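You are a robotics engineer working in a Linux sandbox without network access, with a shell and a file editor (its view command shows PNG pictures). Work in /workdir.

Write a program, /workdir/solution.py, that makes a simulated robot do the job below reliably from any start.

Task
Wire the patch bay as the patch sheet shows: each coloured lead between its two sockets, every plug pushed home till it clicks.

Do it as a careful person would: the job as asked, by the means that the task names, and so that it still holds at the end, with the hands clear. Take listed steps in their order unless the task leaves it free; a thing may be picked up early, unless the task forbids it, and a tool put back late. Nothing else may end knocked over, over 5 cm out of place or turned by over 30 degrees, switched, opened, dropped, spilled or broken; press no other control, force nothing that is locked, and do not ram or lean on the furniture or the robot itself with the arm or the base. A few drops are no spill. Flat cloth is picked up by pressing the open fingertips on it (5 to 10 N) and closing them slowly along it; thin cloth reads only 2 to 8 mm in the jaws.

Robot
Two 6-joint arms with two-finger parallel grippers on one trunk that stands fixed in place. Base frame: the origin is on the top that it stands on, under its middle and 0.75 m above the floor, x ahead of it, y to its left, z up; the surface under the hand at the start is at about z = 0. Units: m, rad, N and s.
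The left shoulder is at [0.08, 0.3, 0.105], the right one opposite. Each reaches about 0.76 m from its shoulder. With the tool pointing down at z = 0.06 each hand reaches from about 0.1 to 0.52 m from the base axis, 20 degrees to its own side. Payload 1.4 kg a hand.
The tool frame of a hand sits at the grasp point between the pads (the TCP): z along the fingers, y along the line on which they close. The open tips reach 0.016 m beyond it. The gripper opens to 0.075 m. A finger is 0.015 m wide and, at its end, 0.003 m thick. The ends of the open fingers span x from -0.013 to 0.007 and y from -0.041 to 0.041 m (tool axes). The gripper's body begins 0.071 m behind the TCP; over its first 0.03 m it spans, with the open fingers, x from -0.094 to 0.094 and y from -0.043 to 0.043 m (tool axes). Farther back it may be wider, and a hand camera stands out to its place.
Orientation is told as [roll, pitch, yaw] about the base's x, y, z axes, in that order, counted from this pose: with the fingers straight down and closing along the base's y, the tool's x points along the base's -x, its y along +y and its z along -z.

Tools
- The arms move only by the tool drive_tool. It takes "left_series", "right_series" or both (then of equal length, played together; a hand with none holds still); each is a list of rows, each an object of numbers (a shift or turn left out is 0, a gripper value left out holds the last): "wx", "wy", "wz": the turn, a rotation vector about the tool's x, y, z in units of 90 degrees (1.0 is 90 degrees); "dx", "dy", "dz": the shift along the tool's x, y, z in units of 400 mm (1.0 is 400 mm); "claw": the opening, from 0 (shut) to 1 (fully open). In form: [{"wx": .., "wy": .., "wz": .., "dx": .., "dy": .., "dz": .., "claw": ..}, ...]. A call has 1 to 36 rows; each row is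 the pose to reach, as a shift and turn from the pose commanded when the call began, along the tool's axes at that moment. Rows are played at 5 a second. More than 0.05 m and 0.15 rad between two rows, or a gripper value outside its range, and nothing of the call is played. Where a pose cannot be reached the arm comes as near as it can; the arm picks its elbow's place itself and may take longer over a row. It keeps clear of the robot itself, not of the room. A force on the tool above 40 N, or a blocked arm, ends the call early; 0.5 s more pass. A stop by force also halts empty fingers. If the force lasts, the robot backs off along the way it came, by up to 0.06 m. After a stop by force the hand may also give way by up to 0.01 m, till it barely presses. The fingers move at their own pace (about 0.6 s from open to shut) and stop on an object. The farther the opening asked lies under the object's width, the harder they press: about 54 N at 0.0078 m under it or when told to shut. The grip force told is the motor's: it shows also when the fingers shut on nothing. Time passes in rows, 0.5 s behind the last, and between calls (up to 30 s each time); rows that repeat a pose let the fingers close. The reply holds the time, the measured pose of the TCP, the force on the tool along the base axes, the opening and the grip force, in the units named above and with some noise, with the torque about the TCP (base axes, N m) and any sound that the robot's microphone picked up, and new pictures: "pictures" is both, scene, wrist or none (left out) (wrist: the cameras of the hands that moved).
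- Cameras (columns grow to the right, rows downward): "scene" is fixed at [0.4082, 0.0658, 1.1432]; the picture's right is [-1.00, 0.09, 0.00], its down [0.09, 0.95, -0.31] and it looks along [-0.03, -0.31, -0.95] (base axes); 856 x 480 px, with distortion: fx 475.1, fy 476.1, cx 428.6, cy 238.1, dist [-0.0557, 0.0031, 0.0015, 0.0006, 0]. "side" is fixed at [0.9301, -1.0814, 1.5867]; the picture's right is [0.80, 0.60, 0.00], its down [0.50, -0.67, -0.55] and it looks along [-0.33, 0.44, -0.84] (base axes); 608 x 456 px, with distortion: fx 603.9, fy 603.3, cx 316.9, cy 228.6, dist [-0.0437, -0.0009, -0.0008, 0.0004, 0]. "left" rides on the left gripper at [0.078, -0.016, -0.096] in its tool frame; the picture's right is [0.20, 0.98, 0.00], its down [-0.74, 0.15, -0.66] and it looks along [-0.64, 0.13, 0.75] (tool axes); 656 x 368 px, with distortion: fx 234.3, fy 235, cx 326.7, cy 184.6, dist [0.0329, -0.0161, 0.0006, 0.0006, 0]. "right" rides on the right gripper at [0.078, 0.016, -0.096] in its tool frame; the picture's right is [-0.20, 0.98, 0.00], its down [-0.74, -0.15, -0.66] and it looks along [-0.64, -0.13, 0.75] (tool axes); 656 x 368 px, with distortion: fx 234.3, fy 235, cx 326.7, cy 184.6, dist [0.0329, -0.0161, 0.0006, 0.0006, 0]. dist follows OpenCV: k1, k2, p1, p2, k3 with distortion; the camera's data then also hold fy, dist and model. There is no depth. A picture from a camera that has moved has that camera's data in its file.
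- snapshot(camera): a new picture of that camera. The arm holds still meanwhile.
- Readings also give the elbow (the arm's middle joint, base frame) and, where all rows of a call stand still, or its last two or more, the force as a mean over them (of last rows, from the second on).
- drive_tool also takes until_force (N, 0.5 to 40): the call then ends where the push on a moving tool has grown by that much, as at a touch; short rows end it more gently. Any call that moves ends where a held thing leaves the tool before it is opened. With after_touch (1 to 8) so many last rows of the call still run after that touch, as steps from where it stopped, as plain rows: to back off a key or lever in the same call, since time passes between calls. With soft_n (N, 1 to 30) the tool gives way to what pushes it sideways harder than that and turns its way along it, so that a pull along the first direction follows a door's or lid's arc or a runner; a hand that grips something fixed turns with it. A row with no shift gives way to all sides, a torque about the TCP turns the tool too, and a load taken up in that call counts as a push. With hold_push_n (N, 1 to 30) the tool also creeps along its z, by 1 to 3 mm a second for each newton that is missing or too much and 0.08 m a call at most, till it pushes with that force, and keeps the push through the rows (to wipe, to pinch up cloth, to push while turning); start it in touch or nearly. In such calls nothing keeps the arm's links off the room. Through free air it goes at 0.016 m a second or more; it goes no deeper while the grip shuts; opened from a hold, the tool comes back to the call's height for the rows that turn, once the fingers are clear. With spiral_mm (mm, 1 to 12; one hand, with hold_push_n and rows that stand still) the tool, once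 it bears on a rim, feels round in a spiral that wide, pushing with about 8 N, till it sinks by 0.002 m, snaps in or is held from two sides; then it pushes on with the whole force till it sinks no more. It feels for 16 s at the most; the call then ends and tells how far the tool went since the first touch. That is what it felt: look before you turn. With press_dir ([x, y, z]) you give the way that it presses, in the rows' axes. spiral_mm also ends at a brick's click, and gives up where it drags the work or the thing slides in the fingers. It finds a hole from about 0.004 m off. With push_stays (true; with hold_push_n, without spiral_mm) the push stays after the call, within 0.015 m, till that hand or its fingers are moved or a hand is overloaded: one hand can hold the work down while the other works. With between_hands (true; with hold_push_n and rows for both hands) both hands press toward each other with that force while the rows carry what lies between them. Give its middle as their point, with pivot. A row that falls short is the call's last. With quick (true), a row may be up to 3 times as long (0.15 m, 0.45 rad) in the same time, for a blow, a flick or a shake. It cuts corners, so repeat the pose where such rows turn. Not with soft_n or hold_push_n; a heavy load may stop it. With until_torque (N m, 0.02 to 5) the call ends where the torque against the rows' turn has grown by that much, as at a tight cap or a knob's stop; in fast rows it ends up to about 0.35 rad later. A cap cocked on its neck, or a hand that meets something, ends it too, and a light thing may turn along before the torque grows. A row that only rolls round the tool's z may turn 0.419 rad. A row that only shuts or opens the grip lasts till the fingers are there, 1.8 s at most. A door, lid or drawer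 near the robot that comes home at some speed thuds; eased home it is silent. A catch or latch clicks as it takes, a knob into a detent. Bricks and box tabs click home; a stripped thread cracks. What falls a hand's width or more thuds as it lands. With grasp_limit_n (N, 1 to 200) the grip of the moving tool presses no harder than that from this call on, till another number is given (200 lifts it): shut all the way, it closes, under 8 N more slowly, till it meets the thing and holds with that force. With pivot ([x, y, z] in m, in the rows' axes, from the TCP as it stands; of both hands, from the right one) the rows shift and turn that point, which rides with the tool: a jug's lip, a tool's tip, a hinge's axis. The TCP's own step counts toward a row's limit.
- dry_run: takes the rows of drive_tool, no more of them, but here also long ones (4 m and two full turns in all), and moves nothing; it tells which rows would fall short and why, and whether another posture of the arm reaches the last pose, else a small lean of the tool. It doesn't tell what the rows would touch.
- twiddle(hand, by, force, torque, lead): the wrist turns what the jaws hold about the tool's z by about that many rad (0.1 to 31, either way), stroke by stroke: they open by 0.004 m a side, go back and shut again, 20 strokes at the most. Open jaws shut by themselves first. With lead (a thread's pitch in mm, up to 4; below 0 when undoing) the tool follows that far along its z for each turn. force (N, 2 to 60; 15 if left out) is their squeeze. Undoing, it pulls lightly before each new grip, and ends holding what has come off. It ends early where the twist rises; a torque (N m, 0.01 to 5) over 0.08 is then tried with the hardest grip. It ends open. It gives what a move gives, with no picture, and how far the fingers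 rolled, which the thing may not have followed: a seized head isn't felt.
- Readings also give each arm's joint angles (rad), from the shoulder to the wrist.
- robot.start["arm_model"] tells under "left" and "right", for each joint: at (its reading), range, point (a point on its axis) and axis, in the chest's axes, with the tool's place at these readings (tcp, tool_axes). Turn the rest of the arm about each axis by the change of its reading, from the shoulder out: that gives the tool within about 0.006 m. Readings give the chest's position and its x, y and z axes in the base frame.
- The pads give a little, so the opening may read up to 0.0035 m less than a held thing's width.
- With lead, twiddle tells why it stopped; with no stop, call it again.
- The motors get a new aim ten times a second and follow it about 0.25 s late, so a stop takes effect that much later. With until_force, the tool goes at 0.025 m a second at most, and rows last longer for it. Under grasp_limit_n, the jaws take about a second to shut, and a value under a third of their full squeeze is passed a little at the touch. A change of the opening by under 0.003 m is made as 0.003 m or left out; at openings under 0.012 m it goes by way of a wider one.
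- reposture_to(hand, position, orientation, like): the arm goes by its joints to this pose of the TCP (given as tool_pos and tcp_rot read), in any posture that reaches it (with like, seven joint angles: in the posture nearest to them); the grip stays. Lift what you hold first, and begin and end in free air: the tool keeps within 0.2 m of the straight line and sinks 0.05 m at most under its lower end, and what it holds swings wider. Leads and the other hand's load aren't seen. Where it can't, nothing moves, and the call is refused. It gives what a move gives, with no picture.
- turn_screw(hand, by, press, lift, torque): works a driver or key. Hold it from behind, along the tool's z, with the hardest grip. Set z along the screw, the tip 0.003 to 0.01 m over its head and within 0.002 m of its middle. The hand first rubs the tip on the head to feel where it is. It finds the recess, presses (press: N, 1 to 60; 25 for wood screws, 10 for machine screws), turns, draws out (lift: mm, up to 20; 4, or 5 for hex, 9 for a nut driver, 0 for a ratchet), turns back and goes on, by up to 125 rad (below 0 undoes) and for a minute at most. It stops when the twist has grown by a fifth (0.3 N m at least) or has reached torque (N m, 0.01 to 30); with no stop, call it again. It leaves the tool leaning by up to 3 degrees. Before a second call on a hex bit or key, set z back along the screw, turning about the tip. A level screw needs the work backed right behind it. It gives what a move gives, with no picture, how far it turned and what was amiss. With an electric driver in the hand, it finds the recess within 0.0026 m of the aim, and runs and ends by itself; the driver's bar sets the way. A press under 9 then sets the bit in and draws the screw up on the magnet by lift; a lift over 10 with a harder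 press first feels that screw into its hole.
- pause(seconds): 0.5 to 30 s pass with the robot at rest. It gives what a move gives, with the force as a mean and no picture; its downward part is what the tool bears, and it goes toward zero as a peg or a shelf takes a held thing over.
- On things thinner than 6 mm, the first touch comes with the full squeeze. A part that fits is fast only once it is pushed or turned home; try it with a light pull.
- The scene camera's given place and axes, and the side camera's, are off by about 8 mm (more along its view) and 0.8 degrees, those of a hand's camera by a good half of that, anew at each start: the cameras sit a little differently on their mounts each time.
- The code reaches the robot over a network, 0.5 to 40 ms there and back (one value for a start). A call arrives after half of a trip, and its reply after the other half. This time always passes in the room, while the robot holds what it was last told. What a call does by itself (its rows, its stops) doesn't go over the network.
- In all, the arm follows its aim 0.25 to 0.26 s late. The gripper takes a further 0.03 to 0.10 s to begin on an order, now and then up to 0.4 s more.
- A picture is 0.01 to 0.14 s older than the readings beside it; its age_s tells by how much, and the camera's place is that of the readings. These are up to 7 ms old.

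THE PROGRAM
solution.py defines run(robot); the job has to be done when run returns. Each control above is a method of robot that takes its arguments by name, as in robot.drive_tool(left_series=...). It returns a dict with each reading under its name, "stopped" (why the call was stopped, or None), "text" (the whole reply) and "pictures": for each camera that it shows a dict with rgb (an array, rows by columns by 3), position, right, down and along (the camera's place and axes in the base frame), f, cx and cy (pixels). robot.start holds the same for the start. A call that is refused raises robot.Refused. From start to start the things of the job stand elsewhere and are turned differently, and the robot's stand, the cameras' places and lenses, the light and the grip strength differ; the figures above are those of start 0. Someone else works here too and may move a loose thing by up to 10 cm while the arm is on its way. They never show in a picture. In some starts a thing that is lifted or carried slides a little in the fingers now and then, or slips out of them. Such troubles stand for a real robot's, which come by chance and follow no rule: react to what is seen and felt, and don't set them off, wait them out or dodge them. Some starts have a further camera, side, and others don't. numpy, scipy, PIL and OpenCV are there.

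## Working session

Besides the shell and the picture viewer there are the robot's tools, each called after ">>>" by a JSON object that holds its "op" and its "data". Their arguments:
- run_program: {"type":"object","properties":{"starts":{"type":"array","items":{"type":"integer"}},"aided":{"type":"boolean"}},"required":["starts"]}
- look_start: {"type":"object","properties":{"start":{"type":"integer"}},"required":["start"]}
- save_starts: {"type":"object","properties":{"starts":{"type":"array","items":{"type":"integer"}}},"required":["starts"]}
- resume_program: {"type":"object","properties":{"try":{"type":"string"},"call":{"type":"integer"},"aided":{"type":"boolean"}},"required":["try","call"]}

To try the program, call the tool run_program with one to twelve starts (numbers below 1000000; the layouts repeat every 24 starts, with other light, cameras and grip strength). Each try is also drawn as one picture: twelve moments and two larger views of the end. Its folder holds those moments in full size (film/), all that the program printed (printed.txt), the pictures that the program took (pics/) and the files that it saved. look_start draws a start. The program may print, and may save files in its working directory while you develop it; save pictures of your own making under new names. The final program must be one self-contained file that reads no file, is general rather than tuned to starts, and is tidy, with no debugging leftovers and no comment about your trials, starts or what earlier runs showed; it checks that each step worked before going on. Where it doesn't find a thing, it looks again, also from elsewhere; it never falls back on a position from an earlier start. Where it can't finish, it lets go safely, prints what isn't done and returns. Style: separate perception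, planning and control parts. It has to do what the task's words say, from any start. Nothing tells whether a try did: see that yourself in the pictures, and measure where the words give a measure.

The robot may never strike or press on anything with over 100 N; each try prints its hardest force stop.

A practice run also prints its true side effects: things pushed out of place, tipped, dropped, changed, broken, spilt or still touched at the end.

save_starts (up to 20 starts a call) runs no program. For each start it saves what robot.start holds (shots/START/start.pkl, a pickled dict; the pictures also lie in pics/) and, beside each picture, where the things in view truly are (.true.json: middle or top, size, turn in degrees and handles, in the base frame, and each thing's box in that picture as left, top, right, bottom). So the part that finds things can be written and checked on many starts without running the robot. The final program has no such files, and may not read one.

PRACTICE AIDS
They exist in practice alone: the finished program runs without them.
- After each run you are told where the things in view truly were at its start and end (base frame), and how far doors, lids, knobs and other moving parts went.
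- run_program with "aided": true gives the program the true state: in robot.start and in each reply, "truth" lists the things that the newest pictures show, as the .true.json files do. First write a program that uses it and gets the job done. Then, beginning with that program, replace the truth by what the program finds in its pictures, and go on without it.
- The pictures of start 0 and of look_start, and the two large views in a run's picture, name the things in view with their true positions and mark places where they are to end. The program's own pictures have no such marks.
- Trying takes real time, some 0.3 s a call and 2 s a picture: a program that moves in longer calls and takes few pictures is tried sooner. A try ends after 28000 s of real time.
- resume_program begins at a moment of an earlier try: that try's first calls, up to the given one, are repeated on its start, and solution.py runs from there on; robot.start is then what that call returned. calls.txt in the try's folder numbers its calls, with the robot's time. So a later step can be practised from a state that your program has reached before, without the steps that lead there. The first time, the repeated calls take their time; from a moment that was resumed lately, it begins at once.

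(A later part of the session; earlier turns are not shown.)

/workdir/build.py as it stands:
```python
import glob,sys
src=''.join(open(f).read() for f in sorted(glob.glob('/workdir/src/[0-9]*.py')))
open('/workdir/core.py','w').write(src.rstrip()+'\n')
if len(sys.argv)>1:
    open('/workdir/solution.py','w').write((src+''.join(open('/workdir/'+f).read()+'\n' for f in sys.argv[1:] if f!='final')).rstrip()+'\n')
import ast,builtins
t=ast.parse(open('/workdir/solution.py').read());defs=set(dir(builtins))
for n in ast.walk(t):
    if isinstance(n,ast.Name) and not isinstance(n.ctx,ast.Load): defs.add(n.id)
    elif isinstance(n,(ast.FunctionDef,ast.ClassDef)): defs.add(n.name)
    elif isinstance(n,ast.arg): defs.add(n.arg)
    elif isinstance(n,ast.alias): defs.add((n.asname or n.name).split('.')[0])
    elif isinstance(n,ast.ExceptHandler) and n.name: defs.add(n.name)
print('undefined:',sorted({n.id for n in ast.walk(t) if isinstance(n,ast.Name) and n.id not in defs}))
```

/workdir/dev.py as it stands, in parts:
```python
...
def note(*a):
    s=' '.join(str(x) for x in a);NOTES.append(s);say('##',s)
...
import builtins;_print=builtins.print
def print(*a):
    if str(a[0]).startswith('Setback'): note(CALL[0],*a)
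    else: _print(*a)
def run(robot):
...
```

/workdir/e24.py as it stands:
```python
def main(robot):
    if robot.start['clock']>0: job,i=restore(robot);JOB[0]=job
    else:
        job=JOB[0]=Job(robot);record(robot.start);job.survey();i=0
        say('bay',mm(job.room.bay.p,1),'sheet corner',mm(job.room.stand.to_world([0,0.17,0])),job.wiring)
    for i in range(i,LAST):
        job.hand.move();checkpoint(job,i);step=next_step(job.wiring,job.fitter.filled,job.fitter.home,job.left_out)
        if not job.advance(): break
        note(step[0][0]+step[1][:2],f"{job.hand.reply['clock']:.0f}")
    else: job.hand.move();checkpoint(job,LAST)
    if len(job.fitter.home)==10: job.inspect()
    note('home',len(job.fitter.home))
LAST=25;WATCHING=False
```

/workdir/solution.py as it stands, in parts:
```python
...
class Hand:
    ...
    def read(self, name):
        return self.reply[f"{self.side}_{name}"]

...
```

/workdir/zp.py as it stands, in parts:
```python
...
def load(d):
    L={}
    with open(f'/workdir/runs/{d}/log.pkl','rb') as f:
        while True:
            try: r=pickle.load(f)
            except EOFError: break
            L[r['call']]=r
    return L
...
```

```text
    say(f"{CALL[0]} {'.'.join(STACK[-2:])} t={r['clock']:.0f} p={mm(P.to_world(PAD))} {ypr(P.R)} e={mm(self.reading.p-self.command.p)} w={self.width*1000:.1f} {x[:220]}")
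    ~~~^^^^^^^^^^^^^^^^^^^^^^^^^^^^^^^^^^^^^^^^^^^^^^^^^^^^^^^^^^^^^^^^^^^^^^^^^^^^^^^^^^^^^^^^^^^^^^^^^^^^^^^^^^^^^^^^^^^^^^^^^^^^^^^^^^^^^^^^^^^^^^^^^^^^^^^^^^^^^^^^^^^
  File "solution.py", line 2000, in say
    with open('trace.txt','a') as f: print(*a,file=f)
                                     ~~~~~^^^^^^^^^^^
TypeError: print() got an unexpected keyword argument 'file'

During handling of the above exception, another exception occurred:

Traceback (most recent call last):
  File "solution.py", line 2104, in run
    except Exception: note(traceback.format_exc()[-600:])
                      ~~~~^^^^^^^^^^^^^^^^^^^^^^^^^^^^^^^
  File "solution.py", line 2002, in note
    s=' '.join(str(x) for x in a);NOTES.append(s);say('##',s)
                                                  ~~~^^^^^^^^
  File "solution.py", line 2000, in say
    with open('trace.txt','a') as f: print(*a,file=f)
                                     ~~~~~^^^^^^^^^^^
TypeError: print() got an unexpected keyword argument 'file'

start 41: the program crashed; ended at 1 s after 1 calls; force stops 0; side effects: none; picture: runs/038_start41/film.png
truly, at the start (base frame, m): purple patch lead middle [0.407, -0.618, 0.004]; purple jack plug middle [0.307, -0.633, 0.007], turned 85.0 degrees; purple jack plug middle [0.311, -0.585, 0.007], turned 85.0 degrees; yellow patch lead middle [0.441, -0.481, 0.003]; yellow jack plug middle [0.354, -0.533, 0.007], turned 107.0 degrees; yellow jack plug middle [0.34, -0.487, 0.007], turned 107.0 degrees; white patch lead middle [0.307, -0.069, 0.004]; white jack plug middle [0.211, -0.105, 0.007], turned 98.0 degrees; white jack plug middle [0.205, -0.058, 0.007], turned 98.0 degrees; blue patch lead middle [0.292, 0.015, 0.004]; blue jack plug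 middle [0.196, -0.019, 0.007], turned 95.0 degrees; blue jack plug middle [0.192, 0.029, 0.007], turned 95.0 degrees; orange patch lead middle [0.285, 0.137, 0.004]; orange jack plug middle [0.186, 0.113, 0.007], turned 90.0 degrees; orange jack plug middle [0.185, 0.161, 0.007], turned 90.0 degrees; patch sheet middle [0.094, -0.56, 0.107], turned 86.0 degrees
truly, at the end (base frame, m): purple patch lead middle [0.407, -0.618, 0.004]; purple jack plug middle [0.307, -0.633, 0.007], turned 85.0 degrees; purple jack plug middle [0.311, -0.585, 0.007], turned 85.0 degrees; yellow patch lead middle [0.441, -0.481, 0.003]; yellow jack plug middle [0.354, -0.533, 0.007], turned 107.0 degrees; yellow jack plug middle [0.34, -0.487, 0.007], turned 107.0 degrees; white patch lead middle [0.307, -0.069, 0.004]; white jack plug middle [0.211, -0.105, 0.007], turned 98.0 degrees; white jack plug middle [0.205, -0.058, 0.007], turned 98.0 degrees; blue patch lead middle [0.292, 0.015, 0.004]; blue jack plug middle [0.196, -0.019, 0.007], turned 95.0 degrees; blue jack plug middle [0.192, 0.029, 0.007], turned 95.0 degrees; orange patch lead middle [0.285, 0.137, 0.004]; orange jack plug middle [0.186, 0.113, 0.007], turned 90.0 degrees; orange jack plug middle [0.185, 0.161, 0.007], turned 90.0 degrees; patch sheet middle [0.094, -0.56, 0.107], turned 86.0 degrees
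Traceback (most recent call last):
  File "solution.py", line 2102, in run
    try: main(robot)
         ~~~~^^^^^^^
  File "solution.py", line 2126, in main
    job=JOB[0]=Job(robot);record(robot.start);job.survey();i=0
                                              ~~~~~~~~~~^^
  File "solution.py", line 2046, in g
    r=f(*a,**k)
  File "solution.py", line 1857, in survey
    idle.move(Pose(idle.pose.p + [-0.05, 0.11, 0.09], attitude(0, 10)))
    ~~~~~~~~~^^^^^^^^^^^^^^^^^^^^^^^^^^^^^^^^^^^^^^^^^^^^^^^^^^^^^^^^^^
  File "solution.py", line 1248, in move
    if not self.play(part, claw, pictures="none" if readings else pictures, **options):
           ~~~~~~~~~^^^^^^^^^^^^^^^^^^^^^^^^^^^^^^^^^^^^^^^^^^^^^^^^^^^^^^^^^^^^^^^^^^
  File "solution.py", line 2114, in play2
    if not(WATCH[0] and self.side=='right'): return _play2(self,readings,claw,**o)
                                                    ~~~~~~^^^^^^^^^^^^^^^^^^^^^^^^
  File "solution.py", line 2028, in play
    say(f"{CALL[0]} {'.'.join(STACK[-2:])} t={r['clock']:.0f} p={mm(P.to_world(PAD))} {ypr(P.R)} e={mm(self.reading.p-self.command.p)} w={self.width*1000:.1f} {x[:220]}")
    ~~~^^^^^^^^^^^^^^^^^^^^^^^^^^^^^^^^^^^^^^^^^^^^^^^^^^^^^^^^^^^^^^^^^^^^^^^^^^^^^^^^^^^^^^^^^^^^^^^^^^^^^^^^^^^^^^^^^^^^^^^^^^^^^^^^^^^^^^^^^^^^^^^^^^^^^^^^^^^^^^^^^^^
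  File "solution.py", line 2000, in say
    with open('trace.txt','a') as f: print(*a,file=f)
                                     ~~~~~^^^^^^^^^^^
TypeError: print() got an unexpected keyword argument 'file'

During handling of the above exception, another exception occurred:

Traceback (most recent call last):
  File "solution.py", line 2104, in run
    except Exception: note(traceback.format_exc()[-600:])
                      ~~~~^^^^^^^^^^^^^^^^^^^^^^^^^^^^^^^
  File "solution.py", line 2002, in note
    s=' '.join(str(x) for x in a);NOTES.append(s);say('##',s)
                                                  ~~~^^^^^^^^
  File "solution.py", line 2000, in say
    with open('trace.txt','a') as f: print(*a,file=f)
                                     ~~~~~^^^^^^^^^^^
TypeError: print() got an unexpected keyword argument 'file'

start 43: the program crashed; ended at 1 s after 1 calls; force stops 0; side effects: none; picture: runs/038_start43/film.png
truly, at the start (base frame, m): purple patch lead middle [0.33, -0.591, 0.004]; purple jack plug middle [0.233, -0.615, 0.007], turned 93.0 degrees; purple jack plug middle [0.23, -0.567, 0.007], turned 93.0 degrees; yellow patch lead middle [0.413, -0.507, 0.004]; yellow jack plug middle [0.323, -0.554, 0.007], turned 104.0 degrees; yellow jack plug middle [0.311, -0.507, 0.007], turned 104.0 degrees; white patch lead middle [0.266, -0.058, 0.006]; white jack plug middle [0.198, -0.138, 0.007], turned 128.0 degrees; white jack plug middle [0.174, -0.099, 0.007], turned 128.0 degrees; blue patch lead middle [0.241, -0.01, 0.006]; blue jack plug middle [0.142, -0.014, 0.007], turned 79.0 degrees; blue jack plug middle [0.143, 0.021, 0.007], turned 84.0 degrees; orange patch lead middle [0.434, 0.179, 0.004]; orange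 jack plug middle [0.335, 0.153, 0.007], turned 91.0 degrees; orange jack plug middle [0.334, 0.201, 0.007], turned 91.0 degrees; burnt valve middle [0.2, 0.48, 0.044], turned 90.0 degrees
truly, at the end (base frame, m): purple patch lead middle [0.33, -0.591, 0.004]; purple jack plug middle [0.233, -0.615, 0.007], turned 93.0 degrees; purple jack plug middle [0.23, -0.567, 0.007], turned 93.0 degrees; yellow patch lead middle [0.413, -0.507, 0.004]; yellow jack plug middle [0.323, -0.554, 0.007], turned 104.0 degrees; yellow jack plug middle [0.311, -0.507, 0.007], turned 104.0 degrees; white patch lead middle [0.266, -0.058, 0.006]; white jack plug middle [0.198, -0.138, 0.007], turned 128.0 degrees; white jack plug middle [0.174, -0.099, 0.007], turned 128.0 degrees; blue patch lead middle [0.241, -0.01, 0.006]; blue jack plug middle [0.142, -0.014, 0.007], turned 79.0 degrees; blue jack plug middle [0.143, 0.021, 0.007], turned 84.0 degrees; orange patch lead middle [0.434, 0.179, 0.004]; orange jack plug middle [0.335, 0.153, 0.007], turned 91.0 degrees; orange jack plug middle [0.334, 0.201, 0.007], turned 91.0 degrees; burnt valve middle [0.2, 0.48, 0.044], turned 90.0 degrees
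Traceback (most recent call last):
  File "solution.py", line 2102, in run
    try: main(robot)
         ~~~~^^^^^^^
  File "solution.py", line 2126, in main
    job=JOB[0]=Job(robot);record(robot.start);job.survey();i=0
                                              ~~~~~~~~~~^^
  File "solution.py", line 2046, in g
    r=f(*a,**k)
  File "solution.py", line 1857, in survey
    idle.move(Pose(idle.pose.p + [-0.05, 0.11, 0.09], attitude(0, 10)))
    ~~~~~~~~~^^^^^^^^^^^^^^^^^^^^^^^^^^^^^^^^^^^^^^^^^^^^^^^^^^^^^^^^^^
  File "solution.py", line 1248, in move
    if not self.play(part, claw, pictures="none" if readings else pictures, **options):
           ~~~~~~~~~^^^^^^^^^^^^^^^^^^^^^^^^^^^^^^^^^^^^^^^^^^^^^^^^^^^^^^^^^^^^^^^^^^
  File "solution.py", line 2114, in play2
    if not(WATCH[0] and self.side=='right'): return _play2(self,readings,claw,**o)
                                                    ~~~~~~^^^^^^^^^^^^^^^^^^^^^^^^
  File "solution.py", line 2028, in play
    say(f"{CALL[0]} {'.'.join(STACK[-2:])} t={r['clock']:.0f} p={mm(P.to_world(PAD))} {ypr(P.R)} e={mm(self.reading.p-self.command.p)} w={self.width*1000:.1f} {x[:220]}")
    ~~~^^^^^^^^^^^^^^^^^^^^^^^^^^^^^^^^^^^^^^^^^^^^^^^^^^^^^^^^^^^^^^^^^^^^^^^^^^^^^^^^^^^^^^^^^^^^^^^^^^^^^^^^^^^^^^^^^^^^^^^^^^^^^^^^^^^^^^^^^^^^^^^^^^^^^^^^^^^^^^^^^^^
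  File "solution.py", line 2000, in say
    with open('trace.txt','a') as f: print(*a,file=f)
                                     ~~~~~^^^^^^^^^^^
TypeError: print() got an unexpected keyword argument 'file'

During handling of the above exception, another exception occurred:

Traceback (most recent call last):
  File "solution.py", line 2104, in run
    except Exception: note(traceback.format_exc()[-600:])
                      ~~~~^^^^^^^^^^^^^^^^^^^^^^^^^^^^^^^
  File "solution.py", line 2002, in note
    s=' '.join(str(x) for x in a);NOTES.append(s);say('##',s)
                                                  ~~~^^^^^^^^
  File "solution.py", line 2000, in say
    with open('trace.txt','a') as f: print(*a,file=f)
                                     ~~~~~^^^^^^^^^^^
TypeError: print() got an unexpected keyword argument 'file'

start 47: the program crashed; ended at 1 s after 1 calls; force stops 0; side effects: none; picture: runs/038_start47/film.png
truly, at the start (base frame, m): purple patch lead middle [0.399, -0.621, 0.008]; purple jack plug middle [0.311, -0.651, 0.009], turned -61.0 degrees; purple jack plug middle [0.301, -0.621, 0.007], turned -100.0 degrees; yellow patch lead middle [0.357, -0.523, 0.004]; yellow jack plug middle [0.256, -0.532, 0.007], turned 83.0 degrees; yellow jack plug middle [0.262, -0.486, 0.007], turned 82.0 degrees; white patch lead middle [0.261, -0.093, 0.004]; white jack plug middle [0.165, -0.128, 0.007], turned 97.0 degrees; white jack plug middle [0.159, -0.081, 0.007], turned 97.0 degrees; blue patch lead middle [0.278, -0.011, 0.004]; blue jack plug middle [0.176, -0.022, 0.007], turned 82.0 degrees; blue jack plug middle [0.183, 0.025, 0.007], turned 82.0 degrees; orange patch lead middle [0.426, 0.225, 0.004]; orange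 jack plug middle [0.352, 0.155, 0.007], turned 120.0 degrees; orange jack plug middle [0.328, 0.197, 0.007], turned 120.0 degrees; burnt valve middle [0.2, 0.48, 0.044], turned 90.0 degrees
truly, at the end (base frame, m): purple patch lead middle [0.399, -0.621, 0.008]; purple jack plug middle [0.311, -0.651, 0.009], turned -61.0 degrees; purple jack plug middle [0.301, -0.621, 0.007], turned -100.0 degrees; yellow patch lead middle [0.357, -0.523, 0.004]; yellow jack plug middle [0.256, -0.532, 0.007], turned 83.0 degrees; yellow jack plug middle [0.262, -0.486, 0.007], turned 82.0 degrees; white patch lead middle [0.261, -0.093, 0.004]; white jack plug middle [0.165, -0.128, 0.007], turned 97.0 degrees; white jack plug middle [0.159, -0.081, 0.007], turned 97.0 degrees; blue patch lead middle [0.278, -0.011, 0.004]; blue jack plug middle [0.176, -0.022, 0.007], turned 82.0 degrees; blue jack plug middle [0.183, 0.025, 0.007], turned 82.0 degrees; orange patch lead middle [0.426, 0.225, 0.004]; orange jack plug middle [0.352, 0.155, 0.007], turned 120.0 degrees; orange jack plug middle [0.328, 0.197, 0.007], turned 120.0 degrees; burnt valve middle [0.2, 0.48, 0.044], turned 90.0 degrees
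Traceback (most recent call last):
  File "solution.py", line 2102, in run
    try: main(robot)
         ~~~~^^^^^^^
  File "solution.py", line 2126, in main
    job=JOB[0]=Job(robot);record(robot.start);job.survey();i=0
                                              ~~~~~~~~~~^^
  File "solution.py", line 2046, in g
    r=f(*a,**k)
  File "solution.py", line 1857, in survey
    idle.move(Pose(idle.pose.p + [-0.05, 0.11, 0.09], attitude(0, 10)))
    ~~~~~~~~~^^^^^^^^^^^^^^^^^^^^^^^^^^^^^^^^^^^^^^^^^^^^^^^^^^^^^^^^^^
  File "solution.py", line 1248, in move
    if not self.play(part, claw, pictures="none" if readings else pictures, **options):
           ~~~~~~~~~^^^^^^^^^^^^^^^^^^^^^^^^^^^^^^^^^^^^^^^^^^^^^^^^^^^^^^^^^^^^^^^^^^
  File "solution.py", line 2114, in play2
    if not(WATCH[0] and self.side=='right'): return _play2(self,readings,claw,**o)
                                                    ~~~~~~^^^^^^^^^^^^^^^^^^^^^^^^
  File "solution.py", line 2028, in play
    say(f"{CALL[0]} {'.'.join(STACK[-2:])} t={r['clock']:.0f} p={mm(P.to_world(PAD))} {ypr(P.R)} e={mm(self.reading.p-self.command.p)} w={self.width*1000:.1f} {x[:220]}")
    ~~~^^^^^^^^^^^^^^^^^^^^^^^^^^^^^^^^^^^^^^^^^^^^^^^^^^^^^^^^^^^^^^^^^^^^^^^^^^^^^^^^^^^^^^^^^^^^^^^^^^^^^^^^^^^^^^^^^^^^^^^^^^^^^^^^^^^^^^^^^^^^^^^^^^^^^^^^^^^^^^^^^^^
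  File "solution.py", line 2000, in say
    with open('trace.txt','a') as f: print(*a,file=f)
                                     ~~~~~^^^^^^^^^^^
TypeError: print() got an unexpected keyword argument 'file'

During handling of the above exception, another exception occurred:

Traceback (most recent call last):
  File "solution.py", line 2104, in run
    except Exception: note(traceback.format_exc()[-600:])
                      ~~~~^^^^^^^^^^^^^^^^^^^^^^^^^^^^^^^
  File "solution.py", line 2002, in note
    s=' '.join(str(x) for x in a);NOTES.append(s);say('##',s)
                                                  ~~~^^^^^^^^
  File "solution.py", line 2000, in say
    with open('trace.txt','a') as f: print(*a,file=f)
                                     ~~~~~^^^^^^^^^^^
TypeError: print() got an unexpected keyword argument 'file'

start 25: the program crashed; ended at 1 s after 1 calls; force stops 0; side effects: none; picture: runs/038_start25/film.png
truly, at the start (base frame, m): purple patch lead middle [0.362, -0.632, 0.004]; purple jack plug middle [0.261, -0.62, 0.007], turned 69.0 degrees; purple jack plug middle [0.278, -0.575, 0.007], turned 70.0 degrees; yellow patch lead middle [0.37, -0.487, 0.004]; yellow jack plug middle [0.271, -0.512, 0.007], turned 91.0 degrees; yellow jack plug middle [0.271, -0.464, 0.007], turned 91.0 degrees; white patch lead middle [0.248, -0.136, 0.005]; white jack plug middle [0.145, -0.153, 0.007], turned 74.0 degrees; white jack plug middle [0.158, -0.107, 0.007], turned 74.0 degrees; blue patch lead middle [0.333, -0.076, 0.004]; blue jack plug middle [0.239, -0.035, 0.007], turned 52.0 degrees; blue jack plug middle [0.269, 0.003, 0.007], turned 52.0 degrees; orange patch lead middle [0.306, 0.097, 0.004]; orange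 jack plug middle [0.204, 0.092, 0.007], turned 79.0 degrees; orange jack plug middle [0.213, 0.139, 0.007], turned 79.0 degrees; valve holder middle [0.2, 0.48, 0.012], turned 90.0 degrees
truly, at the end (base frame, m): purple patch lead middle [0.362, -0.632, 0.004]; purple jack plug middle [0.261, -0.62, 0.007], turned 69.0 degrees; purple jack plug middle [0.278, -0.575, 0.007], turned 70.0 degrees; yellow patch lead middle [0.37, -0.487, 0.004]; yellow jack plug middle [0.271, -0.512, 0.007], turned 91.0 degrees; yellow jack plug middle [0.271, -0.464, 0.007], turned 91.0 degrees; white patch lead middle [0.248, -0.136, 0.005]; white jack plug middle [0.145, -0.153, 0.007], turned 74.0 degrees; white jack plug middle [0.158, -0.107, 0.007], turned 74.0 degrees; blue patch lead middle [0.333, -0.076, 0.004]; blue jack plug middle [0.239, -0.035, 0.007], turned 52.0 degrees; blue jack plug middle [0.269, 0.003, 0.007], turned 52.0 degrees; orange patch lead middle [0.306, 0.097, 0.004]; orange jack plug middle [0.204, 0.092, 0.007], turned 79.0 degrees; orange jack plug middle [0.213, 0.139, 0.007], turned 79.0 degrees; burnt valve middle [0.2, 0.48, 0.044], turned 90.0 degrees
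Traceback (most recent call last):
  File "solution.py", line 2102, in run
    try: main(robot)
         ~~~~^^^^^^^
  File "solution.py", line 2126, in main
    job=JOB[0]=Job(robot);record(robot.start);job.survey();i=0
                                              ~~~~~~~~~~^^
  File "solution.py", line 2046, in g
    r=f(*a,**k)
  File "solution.py", line 1857, in survey
    idle.move(Pose(idle.pose.p + [-0.05, 0.11, 0.09], attitude(0, 10)))
    ~~~~~~~~~^^^^^^^^^^^^^^^^^^^^^^^^^^^^^^^^^^^^^^^^^^^^^^^^^^^^^^^^^^
  File "solution.py", line 1248, in move
    if not self.play(part, claw, pictures="none" if readings else pictures, **options):
           ~~~~~~~~~^^^^^^^^^^^^^^^^^^^^^^^^^^^^^^^^^^^^^^^^^^^^^^^^^^^^^^^^^^^^^^^^^^
  File "solution.py", line 2114, in play2
    if not(WATCH[0] and self.side=='right'): return _play2(self,readings,claw,**o)
                                                    ~~~~~~^^^^^^^^^^^^^^^^^^^^^^^^
  File "solution.py", line 2028, in play
    say(f"{CALL[0]} {'.'.join(STACK[-2:])} t={r['clock']:.0f} p={mm(P.to_world(PAD))} {ypr(P.R)} e={mm(self.reading.p-self.command.p)} w={self.width*1000:.1f} {x[:220]}")
    ~~~^^^^^^^^^^^^^^^^^^^^^^^^^^^^^^^^^^^^^^^^^^^^^^^^^^^^^^^^^^^^^^^^^^^^^^^^^^^^^^^^^^^^^^^^^^^^^^^^^^^^^^^^^^^^^^^^^^^^^^^^^^^^^^^^^^^^^^^^^^^^^^^^^^^^^^^^^^^^^^^^^^^
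  File "solution.py", line 2000, in say
    with open('trace.txt','a') as f: print(*a,file=f)
                                     ~~~~~^^^^^^^^^^^
TypeError: print() got an unexpected keyword argument 'file'

During handling of the above exception, another exception occurred:

Traceback (most recent call last):
  File "solution.py", line 2104, in run
    except Exception: note(traceback.format_exc()[-600:])
                      ~~~~^^^^^^^^^^^^^^^^^^^^^^^^^^^^^^^
  File "solution.py", line 2002, in note
    s=' '.join(str(x) for x in a);NOTES.append(s);say('##',s)
                                                  ~~~^^^^^^^^
  File "solution.py", line 2000, in say
    with open('trace.txt','a') as f: print(*a,file=f)
                                     ~~~~~^^^^^^^^^^^
TypeError: print() got an unexpected keyword argument 'file'

start 26: the program crashed; ended at 1 s after 1 calls; force stops 0; side effects: none; picture: runs/038_start26/film.png
truly, at the start (base frame, m): purple patch lead middle [0.359, -0.622, 0.004]; purple jack plug middle [0.257, -0.633, 0.007], turned 83.0 degrees; purple jack plug middle [0.264, -0.585, 0.007], turned 83.0 degrees; yellow patch lead middle [0.321, -0.505, 0.004]; yellow jack plug middle [0.222, -0.528, 0.007], turned 90.0 degrees; yellow jack plug middle [0.223, -0.48, 0.007], turned 90.0 degrees; white patch lead middle [0.474, -0.066, 0.0]; white jack plug middle [0.373, -0.08, 0.007], turned 85.0 degrees; white jack plug middle [0.378, -0.032, 0.007], turned 85.0 degrees; blue patch lead middle [0.467, 0.006, 0.0]; blue jack plug middle [0.368, 0.028, 0.007], turned 64.0 degrees; blue jack plug middle [0.389, 0.071, 0.007], turned 64.0 degrees; orange patch lead middle [0.356, 0.11, 0.004]; orange jack plug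 middle [0.252, 0.116, 0.007], turned 67.0 degrees; orange jack plug middle [0.271, 0.161, 0.007], turned 67.0 degrees; burnt valve middle [0.2, 0.48, 0.044], turned 90.0 degrees
truly, at the end (base frame, m): purple patch lead middle [0.359, -0.622, 0.004]; purple jack plug middle [0.257, -0.633, 0.007], turned 83.0 degrees; purple jack plug middle [0.264, -0.585, 0.007], turned 83.0 degrees; yellow patch lead middle [0.321, -0.505, 0.004]; yellow jack plug middle [0.222, -0.528, 0.007], turned 90.0 degrees; yellow jack plug middle [0.223, -0.48, 0.007], turned 90.0 degrees; white patch lead middle [0.474, -0.066, 0.0]; white jack plug middle [0.373, -0.08, 0.007], turned 85.0 degrees; white jack plug middle [0.378, -0.032, 0.007], turned 85.0 degrees; blue patch lead middle [0.467, 0.006, 0.0]; blue jack plug middle [0.368, 0.028, 0.007], turned 64.0 degrees; blue jack plug middle [0.389, 0.071, 0.007], turned 64.0 degrees; orange patch lead middle [0.356, 0.11, 0.004]; orange jack plug middle [0.252, 0.116, 0.007], turned 67.0 degrees; orange jack plug middle [0.271, 0.161, 0.007], turned 67.0 degrees; burnt valve middle [0.2, 0.48, 0.044], turned 90.0 degrees
Traceback (most recent call last):
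  File "solution.py", line 2102, in run
    try: main(robot)
         ~~~~^^^^^^^
  File "solution.py", line 2126, in main
    job=JOB[0]=Job(robot);record(robot.start);job.survey();i=0
                                              ~~~~~~~~~~^^
  File "solution.py", line 2046, in g
    r=f(*a,**k)
  File "solution.py", line 1857, in survey
    idle.move(Pose(idle.pose.p + [-0.05, 0.11, 0.09], attitude(0, 10)))
    ~~~~~~~~~^^^^^^^^^^^^^^^^^^^^^^^^^^^^^^^^^^^^^^^^^^^^^^^^^^^^^^^^^^
  File "solution.py", line 1248, in move
    if not self.play(part, claw, pictures="none" if readings else pictures, **options):
           ~~~~~~~~~^^^^^^^^^^^^^^^^^^^^^^^^^^^^^^^^^^^^^^^^^^^^^^^^^^^^^^^^^^^^^^^^^^
  File "solution.py", line 2114, in play2
    if not(WATCH[0] and self.side=='right'): return _play2(self,readings,claw,**o)
                                                    ~~~~~~^^^^^^^^^^^^^^^^^^^^^^^^
  File "solution.py", line 2028, in play
    say(f"{CALL[0]} {'.'.join(STACK[-2:])} t={r['clock']:.0f} p={mm(P.to_world(PAD))} {ypr(P.R)} e={mm(self.reading.p-self.command.p)} w={self.width*1000:.1f} {x[:220]}")
    ~~~^^^^^^^^^^^^^^^^^^^^^^^^^^^^^^^^^^^^^^^^^^^^^^^^^^^^^^^^^^^^^^^^^^^^^^^^^^^^^^^^^^^^^^^^^^^^^^^^^^^^^^^^^^^^^^^^^^^^^^^^^^^^^^^^^^^^^^^^^^^^^^^^^^^^^^^^^^^^^^^^^^^
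  File "solution.py", line 2000, in say
    with open('trace.txt','a') as f: print(*a,file=f)
                                     ~~~~~^^^^^^^^^^^
TypeError: print() got an unexpected keyword argument 'file'

During handling of the above exception, another exception occurred:

Traceback (most recent call last):
  File "solution.py", line 2104, in run
    except Exception: note(traceback.format_exc()[-600:])
                      ~~~~^^^^^^^^^^^^^^^^^^^^^^^^^^^^^^^
  File "solution.py", line 2002, in note
    s=' '.join(str(x) for x in a);NOTES.append(s);say('##',s)
                                                  ~~~^^^^^^^^
  File "solution.py", line 2000, in say
    with open('trace.txt','a') as f: print(*a,file=f)
                                     ~~~~~^^^^^^^^^^^
TypeError: print() got an unexpected keyword argument 'file'

start 27: the program crashed; ended at 1 s after 1 calls; force stops 0; side effects: none; picture: runs/038_start27/film.png
truly, at the start (base frame, m): purple patch lead middle [0.356, -0.571, 0.004]; purple jack plug middle [0.274, -0.632, 0.007], turned 113.0 degrees; purple jack plug middle [0.255, -0.588, 0.007], turned 113.0 degrees; yellow patch lead middle [0.376, -0.507, 0.004]; yellow jack plug middle [0.277, -0.53, 0.007], turned 90.0 degrees; yellow jack plug middle [0.277, -0.482, 0.007], turned 90.0 degrees; white patch lead middle [0.388, -0.021, 0.004]; white jack plug middle [0.311, -0.088, 0.007], turned 119.0 degrees; white jack plug middle [0.294, -0.056, 0.007], turned 125.0 degrees; blue patch lead middle [0.242, -0.037, 0.004]; blue jack plug middle [0.176, -0.114, 0.007], turned 126.0 degrees; blue jack plug middle [0.149, -0.075, 0.007], turned 125.0 degrees; orange patch lead middle [0.391, 0.172, 0.004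]; orange jack plug middle [0.311, 0.109, 0.007], turned 115.0 degrees; orange jack plug middle [0.291, 0.153, 0.007], turned 115.0 degrees; burnt valve middle [0.2, 0.48, 0.044], turned 90.0 degrees
truly, at the end (base frame, m): purple patch lead middle [0.356, -0.571, 0.004]; purple jack plug middle [0.274, -0.632, 0.007], turned 113.0 degrees; purple jack plug middle [0.255, -0.588, 0.007], turned 113.0 degrees; yellow patch lead middle [0.376, -0.507, 0.004]; yellow jack plug middle [0.277, -0.53, 0.007], turned 90.0 degrees; yellow jack plug middle [0.277, -0.482, 0.007], turned 90.0 degrees; white patch lead middle [0.388, -0.021, 0.004]; white jack plug middle [0.311, -0.088, 0.007], turned 119.0 degrees; white jack plug middle [0.294, -0.056, 0.007], turned 125.0 degrees; blue patch lead middle [0.242, -0.037, 0.004]; blue jack plug middle [0.176, -0.114, 0.007], turned 126.0 degrees; blue jack plug middle [0.149, -0.075, 0.007], turned 125.0 degrees; orange patch lead middle [0.391, 0.172, 0.004]; orange jack plug middle [0.311, 0.109, 0.007], turned 115.0 degrees; orange jack plug middle [0.291, 0.153, 0.007], turned 115.0 degrees; burnt valve middle [0.2, 0.48, 0.044], turned 90.0 degrees
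Traceback (most recent call last):
  File "solution.py", line 2102, in run
    try: main(robot)
         ~~~~^^^^^^^
  File "solution.py", line 2126, in main
    job=JOB[0]=Job(robot);record(robot.start);job.survey();i=0
                                              ~~~~~~~~~~^^
  File "solution.py", line 2046, in g
    r=f(*a,**k)
  File "solution.py", line 1857, in survey
    idle.move(Pose(idle.pose.p + [-0.05, 0.11, 0.09], attitude(0, 10)))
    ~~~~~~~~~^^^^^^^^^^^^^^^^^^^^^^^^^^^^^^^^^^^^^^^^^^^^^^^^^^^^^^^^^^
  File "solution.py", line 1248, in move
    if not self.play(part, claw, pictures="none" if readings else pictures, **options):
           ~~~~~~~~~^^^^^^^^^^^^^^^^^^^^^^^^^^^^^^^^^^^^^^^^^^^^^^^^^^^^^^^^^^^^^^^^^^
  File "solution.py", line 2114, in play2
    if not(WATCH[0] and self.side=='right'): return _play2(self,readings,claw,**o)
                                                    ~~~~~~^^^^^^^^^^^^^^^^^^^^^^^^
  File "solution.py", line 2028, in play
    say(f"{CALL[0]} {'.'.join(STACK[-2:])} t={r['clock']:.0f} p={mm(P.to_world(PAD))} {ypr(P.R)} e={mm(self.reading.p-self.command.p)} w={self.width*1000:.1f} {x[:220]}")
    ~~~^^^^^^^^^^^^^^^^^^^^^^^^^^^^^^^^^^^^^^^^^^^^^^^^^^^^^^^^^^^^^^^^^^^^^^^^^^^^^^^^^^^^^^^^^^^^^^^^^^^^^^^^^^^^^^^^^^^^^^^^^^^^^^^^^^^^^^^^^^^^^^^^^^^^^^^^^^^^^^^^^^^
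  File "solution.py", line 2000, in say
    with open('trace.txt','a') as f: print(*a,file=f)
                                     ~~~~~^^^^^^^^^^^
TypeError: print() got an unexpected keyword argument 'file'

During handling of the above exception, another exception occurred:

Traceback (most recent call last):
  File "solution.py", line 2104, in run
    except Exception: note(traceback.format_exc()[-600:])
                      ~~~~^^^^^^^^^^^^^^^^^^^^^^^^^^^^^^^
  File "solution.py", line 2002, in note
    s=' '.join(str(x) for x in a);NOTES.append(s);say('##',s)
                                                  ~~~^^^^^^^^
  File "solution.py", line 2000, in say
    with open('trace.txt','a') as f: print(*a,file=f)
                                     ~~~~~^^^^^^^^^^^
TypeError: print() got an unexpected keyword argument 'file'

start 28: the program crashed; ended at 1 s after 1 calls; force stops 0; side effects: none; picture: runs/038_start28/film.png
truly, at the start (base frame, m): purple patch lead middle [0.463, -0.58, 0.002]; purple jack plug middle [0.369, -0.619, 0.007], turned 99.0 degrees; purple jack plug middle [0.361, -0.571, 0.007], turned 99.0 degrees; yellow patch lead middle [0.42, -0.49, 0.004]; yellow jack plug middle [0.323, -0.523, 0.007], turned 95.0 degrees; yellow jack plug middle [0.319, -0.475, 0.007], turned 95.0 degrees; white patch lead middle [0.246, -0.036, 0.009]; white jack plug middle [0.175, -0.109, 0.007], turned 122.0 degrees; white jack plug middle [0.15, -0.068, 0.007], turned 122.0 degrees; blue patch lead middle [0.386, -0.038, 0.004]; blue jack plug middle [0.288, -0.011, 0.007], turned 61.0 degrees; blue jack plug middle [0.311, 0.031, 0.007], turned 61.0 degrees; orange patch lead middle [0.423, 0.121, 0.004]; orange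 jack plug middle [0.327, 0.087, 0.007], turned 96.0 degrees; orange jack plug middle [0.322, 0.134, 0.007], turned 96.0 degrees; patch sheet middle [0.096, -0.593, 0.107], turned 95.0 degrees
truly, at the end (base frame, m): purple patch lead middle [0.463, -0.58, 0.002]; purple jack plug middle [0.369, -0.619, 0.007], turned 99.0 degrees; purple jack plug middle [0.361, -0.571, 0.007], turned 99.0 degrees; yellow patch lead middle [0.42, -0.49, 0.004]; yellow jack plug middle [0.323, -0.523, 0.007], turned 95.0 degrees; yellow jack plug middle [0.319, -0.475, 0.007], turned 95.0 degrees; white patch lead middle [0.246, -0.036, 0.009]; white jack plug middle [0.175, -0.109, 0.007], turned 122.0 degrees; white jack plug middle [0.15, -0.068, 0.007], turned 122.0 degrees; blue patch lead middle [0.386, -0.038, 0.004]; blue jack plug middle [0.288, -0.011, 0.007], turned 61.0 degrees; blue jack plug middle [0.311, 0.031, 0.007], turned 61.0 degrees; orange patch lead middle [0.423, 0.121, 0.004]; orange jack plug middle [0.327, 0.087, 0.007], turned 96.0 degrees; orange jack plug middle [0.322, 0.134, 0.007], turned 96.0 degrees; patch sheet middle [0.096, -0.593, 0.107], turned 95.0 degrees
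Traceback (most recent call last):
  File "solution.py", line 2102, in run
    try: main(robot)
         ~~~~^^^^^^^
  File "solution.py", line 2126, in main
    job=JOB[0]=Job(robot);record(robot.start);job.survey();i=0
                                              ~~~~~~~~~~^^
  File "solution.py", line 2046, in g
    r=f(*a,**k)
  File "solution.py", line 1857, in survey
    idle.move(Pose(idle.pose.p + [-0.05, 0.11, 0.09], attitude(0, 10)))
    ~~~~~~~~~^^^^^^^^^^^^^^^^^^^^^^^^^^^^^^^^^^^^^^^^^^^^^^^^^^^^^^^^^^
  File "solution.py", line 1248, in move
    if not self.play(part, claw, pictures="none" if readings else pictures, **options):
           ~~~~~~~~~^^^^^^^^^^^^^^^^^^^^^^^^^^^^^^^^^^^^^^^^^^^^^^^^^^^^^^^^^^^^^^^^^^
  File "solution.py", line 2114, in play2
    if not(WATCH[0] and self.side=='right'): return _play2(self,readings,claw,**o)
                                                    ~~~~~~^^^^^^^^^^^^^^^^^^^^^^^^
  File "solution.py", line 2028, in play
    say(f"{CALL[0]} {'.'.join(STACK[-2:])} t={r['clock']:.0f} p={mm(P.to_world(PAD))} {ypr(P.R)} e={mm(self.reading.p-self.command.p)} w={self.width*1000:.1f} {x[:220]}")
    ~~~^^^^^^^^^^^^^^^^^^^^^^^^^^^^^^^^^^^^^^^^^^^^^^^^^^^^^^^^^^^^^^^^^^^^^^^^^^^^^^^^^^^^^^^^^^^^^^^^^^^^^^^^^^^^^^^^^^^^^^^^^^^^^^^^^^^^^^^^^^^^^^^^^^^^^^^^^^^^^^^^^^^
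  File "solution.py", line 2000, in say
    with open('trace.txt','a') as f: print(*a,file=f)
                                     ~~~~~^^^^^^^^^^^
TypeError: print() got an unexpected keyword argument 'file'

During handling of the above exception, another exception occurred:

Traceback (most recent call last):
  File "solution.py", line 2104, in run
    except Exception: note(traceback.format_exc()[-600:])
                      ~~~~^^^^^^^^^^^^^^^^^^^^^^^^^^^^^^^
  File "solution.py", line 2002, in note
    s=' '.join(str(x) for x in a);NOTES.append(s);say('##',s)
                                                  ~~~^^^^^^^^
  File "solution.py", line 2000, in say
    with open('trace.txt','a') as f: print(*a,file=f)
                                     ~~~~~^^^^^^^^^^^
TypeError: print() got an unexpected keyword argument 'file'

start 30: the program crashed; ended at 1 s after 1 calls; force stops 0; side effects: none; picture: runs/038_start30/film.png
truly, at the start (base frame, m): purple patch lead middle [0.472, -0.614, 0.0]; purple jack plug middle [0.37, -0.615, 0.007], turned 77.0 degrees; purple jack plug middle [0.381, -0.568, 0.007], turned 77.0 degrees; yellow patch lead middle [0.28, -0.46, 0.004]; yellow jack plug middle [0.184, -0.493, 0.007], turned 96.0 degrees; yellow jack plug middle [0.179, -0.446, 0.007], turned 96.0 degrees; white patch lead middle [0.283, -0.069, 0.004]; white jack plug middle [0.188, -0.105, 0.007], turned 98.0 degrees; white jack plug middle [0.181, -0.058, 0.007], turned 98.0 degrees; blue patch lead middle [0.335, 0.035, 0.004]; blue jack plug middle [0.244, -0.01, 0.007], turned 102.0 degrees; blue jack plug middle [0.234, 0.037, 0.007], turned 102.0 degrees; orange patch lead middle [0.439, 0.111, 0.004]; orange jack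 plug middle [0.34, 0.086, 0.007], turned 90.0 degrees; orange jack plug middle [0.34, 0.134, 0.007], turned 90.0 degrees; patch sheet middle [0.047, -0.565, 0.107], turned 89.0 degrees
truly, at the end (base frame, m): purple patch lead middle [0.472, -0.614, 0.0]; purple jack plug middle [0.37, -0.615, 0.007], turned 77.0 degrees; purple jack plug middle [0.381, -0.568, 0.007], turned 77.0 degrees; yellow patch lead middle [0.28, -0.46, 0.004]; yellow jack plug middle [0.184, -0.493, 0.007], turned 96.0 degrees; yellow jack plug middle [0.179, -0.446, 0.007], turned 96.0 degrees; white patch lead middle [0.283, -0.069, 0.004]; white jack plug middle [0.188, -0.105, 0.007], turned 98.0 degrees; white jack plug middle [0.181, -0.058, 0.007], turned 98.0 degrees; blue patch lead middle [0.335, 0.035, 0.004]; blue jack plug middle [0.244, -0.01, 0.007], turned 102.0 degrees; blue jack plug middle [0.234, 0.037, 0.007], turned 102.0 degrees; orange patch lead middle [0.439, 0.111, 0.004]; orange jack plug middle [0.34, 0.086, 0.007], turned 90.0 degrees; orange jack plug middle [0.34, 0.134, 0.007], turned 90.0 degrees; patch sheet middle [0.047, -0.565, 0.107], turned 89.0 degrees
Traceback (most recent call last):
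  File "solution.py", line 2102, in run
    try: main(robot)
         ~~~~^^^^^^^
  File "solution.py", line 2126, in main
    job=JOB[0]=Job(robot);record(robot.start);job.survey();i=0
                                              ~~~~~~~~~~^^
  File "solution.py", line 2046, in g
    r=f(*a,**k)
  File "solution.py", line 1857, in survey
    idle.move(Pose(idle.pose.p + [-0.05, 0.11, 0.09], attitude(0, 10)))
    ~~~~~~~~~^^^^^^^^^^^^^^^^^^^^^^^^^^^^^^^^^^^^^^^^^^^^^^^^^^^^^^^^^^
  File "solution.py", line 1248, in move
    if not self.play(part, claw, pictures="none" if readings else pictures, **options):
           ~~~~~~~~~^^^^^^^^^^^^^^^^^^^^^^^^^^^^^^^^^^^^^^^^^^^^^^^^^^^^^^^^^^^^^^^^^^
  File "solution.py", line 2114, in play2
    if not(WATCH[0] and self.side=='right'): return _play2(self,readings,claw,**o)
                                                    ~~~~~~^^^^^^^^^^^^^^^^^^^^^^^^
  File "solution.py", line 2028, in play
    say(f"{CALL[0]} {'.'.join(STACK[-2:])} t={r['clock']:.0f} p={mm(P.to_world(PAD))} {ypr(P.R)} e={mm(self.reading.p-self.command.p)} w={self.width*1000:.1f} {x[:220]}")
    ~~~^^^^^^^^^^^^^^^^^^^^^^^^^^^^^^^^^^^^^^^^^^^^^^^^^^^^^^^^^^^^^^^^^^^^^^^^^^^^^^^^^^^^^^^^^^^^^^^^^^^^^^^^^^^^^^^^^^^^^^^^^^^^^^^^^^^^^^^^^^^^^^^^^^^^^^^^^^^^^^^^^^^
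  File "solution.py", line 2000, in say
    with open('trace.txt','a') as f: print(*a,file=f)
                                     ~~~~~^^^^^^^^^^^
TypeError: print() got an unexpected keyword argument 'file'

During handling of the above exception, another exception occurred:

Traceback (most recent call last):
  File "solution.py", line 2104, in run
    except Exception: note(traceback.format_exc()[-600:])
                      ~~~~^^^^^^^^^^^^^^^^^^^^^^^^^^^^^^^
  File "solution.py", line 2002, in note
    s=' '.join(str(x) for x in a);NOTES.append(s);say('##',s)
                                                  ~~~^^^^^^^^
  File "solution.py", line 2000, in say
    with open('trace.txt','a') as f: print(*a,file=f)
                                     ~~~~~^^^^^^^^^^^
TypeError: print() got an unexpected keyword argument 'file'

start 33: the program crashed; ended at 1 s after 1 calls; force stops 0; side effects: none; picture: runs/038_start33/film.png
truly, at the start (base frame, m): purple patch lead middle [0.414, -0.637, 0.004]; purple jack plug middle [0.312, -0.631, 0.007], turned 73.0 degrees; purple jack plug middle [0.326, -0.585, 0.007], turned 73.0 degrees; yellow patch lead middle [0.399, -0.537, 0.004]; yellow jack plug middle [0.297, -0.536, 0.007], turned 76.0 degrees; yellow jack plug middle [0.309, -0.489, 0.007], turned 76.0 degrees; white patch lead middle [0.243, -0.118, 0.004]; white jack plug middle [0.146, -0.148, 0.007], turned 94.0 degrees; white jack plug middle [0.143, -0.1, 0.007], turned 94.0 degrees; blue patch lead middle [0.245, 0.027, 0.004]; blue jack plug middle [0.145, 0.007, 0.007], turned 88.0 degrees; blue jack plug middle [0.147, 0.055, 0.007], turned 88.0 degrees; orange patch lead middle [0.319, 0.161, 0.004]; orange jack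 plug middle [0.218, 0.148, 0.007], turned 84.0 degrees; orange jack plug middle [0.223, 0.196, 0.007], turned 84.0 degrees; patch sheet middle [0.075, -0.59, 0.107], turned 75.0 degrees
truly, at the end (base frame, m): purple patch lead middle [0.414, -0.637, 0.004]; purple jack plug middle [0.312, -0.631, 0.007], turned 73.0 degrees; purple jack plug middle [0.326, -0.585, 0.007], turned 73.0 degrees; yellow patch lead middle [0.399, -0.537, 0.004]; yellow jack plug middle [0.297, -0.536, 0.007], turned 76.0 degrees; yellow jack plug middle [0.309, -0.489, 0.007], turned 76.0 degrees; white patch lead middle [0.243, -0.118, 0.004]; white jack plug middle [0.146, -0.148, 0.007], turned 94.0 degrees; white jack plug middle [0.143, -0.1, 0.007], turned 94.0 degrees; blue patch lead middle [0.245, 0.027, 0.004]; blue jack plug middle [0.145, 0.007, 0.007], turned 88.0 degrees; blue jack plug middle [0.147, 0.055, 0.007], turned 88.0 degrees; orange patch lead middle [0.319, 0.161, 0.004]; orange jack plug middle [0.218, 0.148, 0.007], turned 84.0 degrees; orange jack plug middle [0.223, 0.196, 0.007], turned 84.0 degrees; patch sheet middle [0.075, -0.59, 0.107], turned 75.0 degrees
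Traceback (most recent call last):
  File "solution.py", line 2102, in run
    try: main(robot)
         ~~~~^^^^^^^
  File "solution.py", line 2126, in main
    job=JOB[0]=Job(robot);record(robot.start);job.survey();i=0
                                              ~~~~~~~~~~^^
  File "solution.py", line 2046, in g
    r=f(*a,**k)
  File "solution.py", line 1857, in survey
    idle.move(Pose(idle.pose.p + [-0.05, 0.11, 0.09], attitude(0, 10)))
    ~~~~~~~~~^^^^^^^^^^^^^^^^^^^^^^^^^^^^^^^^^^^^^^^^^^^^^^^^^^^^^^^^^^
  File "solution.py", line 1248, in move
    if not self.play(part, claw, pictures="none" if readings else pictures, **options):
           ~~~~~~~~~^^^^^^^^^^^^^^^^^^^^^^^^^^^^^^^^^^^^^^^^^^^^^^^^^^^^^^^^^^^^^^^^^^
  File "solution.py", line 2114, in play2
    if not(WATCH[0] and self.side=='right'): return _play2(self,readings,claw,**o)
                                                    ~~~~~~^^^^^^^^^^^^^^^^^^^^^^^^
  File "solution.py", line 2028, in play
    say(f"{CALL[0]} {'.'.join(STACK[-2:])} t={r['clock']:.0f} p={mm(P.to_world(PAD))} {ypr(P.R)} e={mm(self.reading.p-self.command.p)} w={self.width*1000:.1f} {x[:220]}")
    ~~~^^^^^^^^^^^^^^^^^^^^^^^^^^^^^^^^^^^^^^^^^^^^^^^^^^^^^^^^^^^^^^^^^^^^^^^^^^^^^^^^^^^^^^^^^^^^^^^^^^^^^^^^^^^^^^^^^^^^^^^^^^^^^^^^^^^^^^^^^^^^^^^^^^^^^^^^^^^^^^^^^^^
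  File "solution.py", line 2000, in say
    with open('trace.txt','a') as f: print(*a,file=f)
                                     ~~~~~^^^^^^^^^^^
TypeError: print() got an unexpected keyword argument 'file'

During handling of the above exception, another exception occurred:

Traceback (most recent call last):
  File "solution.py", line 2104, in run
    except Exception: note(traceback.format_exc()[-600:])
                      ~~~~^^^^^^^^^^^^^^^^^^^^^^^^^^^^^^^
  File "solution.py", line 2002, in note
    s=' '.join(str(x) for x in a);NOTES.append(s);say('##',s)
                                                  ~~~^^^^^^^^
  File "solution.py", line 2000, in say
    with open('trace.txt','a') as f: print(*a,file=f)
                                     ~~~~~^^^^^^^^^^^
TypeError: print() got an unexpected keyword argument 'file'
```

```bash
cd /workdir && python3 - <<'EOF'
s=open('dev.py').read()
s=s.replace("def print(*a):","def print(*a,**k):").replace("    if str(a[0]).startswith('Setback'): note(CALL[0],*a)\n    else: _print(*a)","    if not k and str(a[0]).startswith('Setback'): note(CALL[0],*a)\n    else: _print(*a,**k)")
s=s.replace("note(traceback.format_exc()[-600:])","note(re.sub(r'\\s*[~^]{3,}','',traceback.format_exc())[-400:])")
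open('dev.py','w').write(s)
open('smoke.py','w').write('''import pickle,glob,os,runpy
st=pickle.load(open(sorted(glob.glob('/workdir/shots/*/start.pkl'))[0],'rb'));st.setdefault('stopped',None);st.setdefault('text','')
class R:
    start=st
    class Refused(Exception): pass
    def drive_tool(s,**k): return st
    def snapshot(s,**k): return st
os.makedirs('/tmp/smoke',exist_ok=True);os.chdir('/tmp/smoke')
runpy.run_path('/workdir/solution.py')['run'](R())
''')
EOF
python3 build.py dev.py e24.py && timeout 500 python3 smoke.py 2>&1 | tail -5 | cut -c1-400
```

```text
undefined: []
TROUBLE 11 the sockets could not be made out
cpu 1
```

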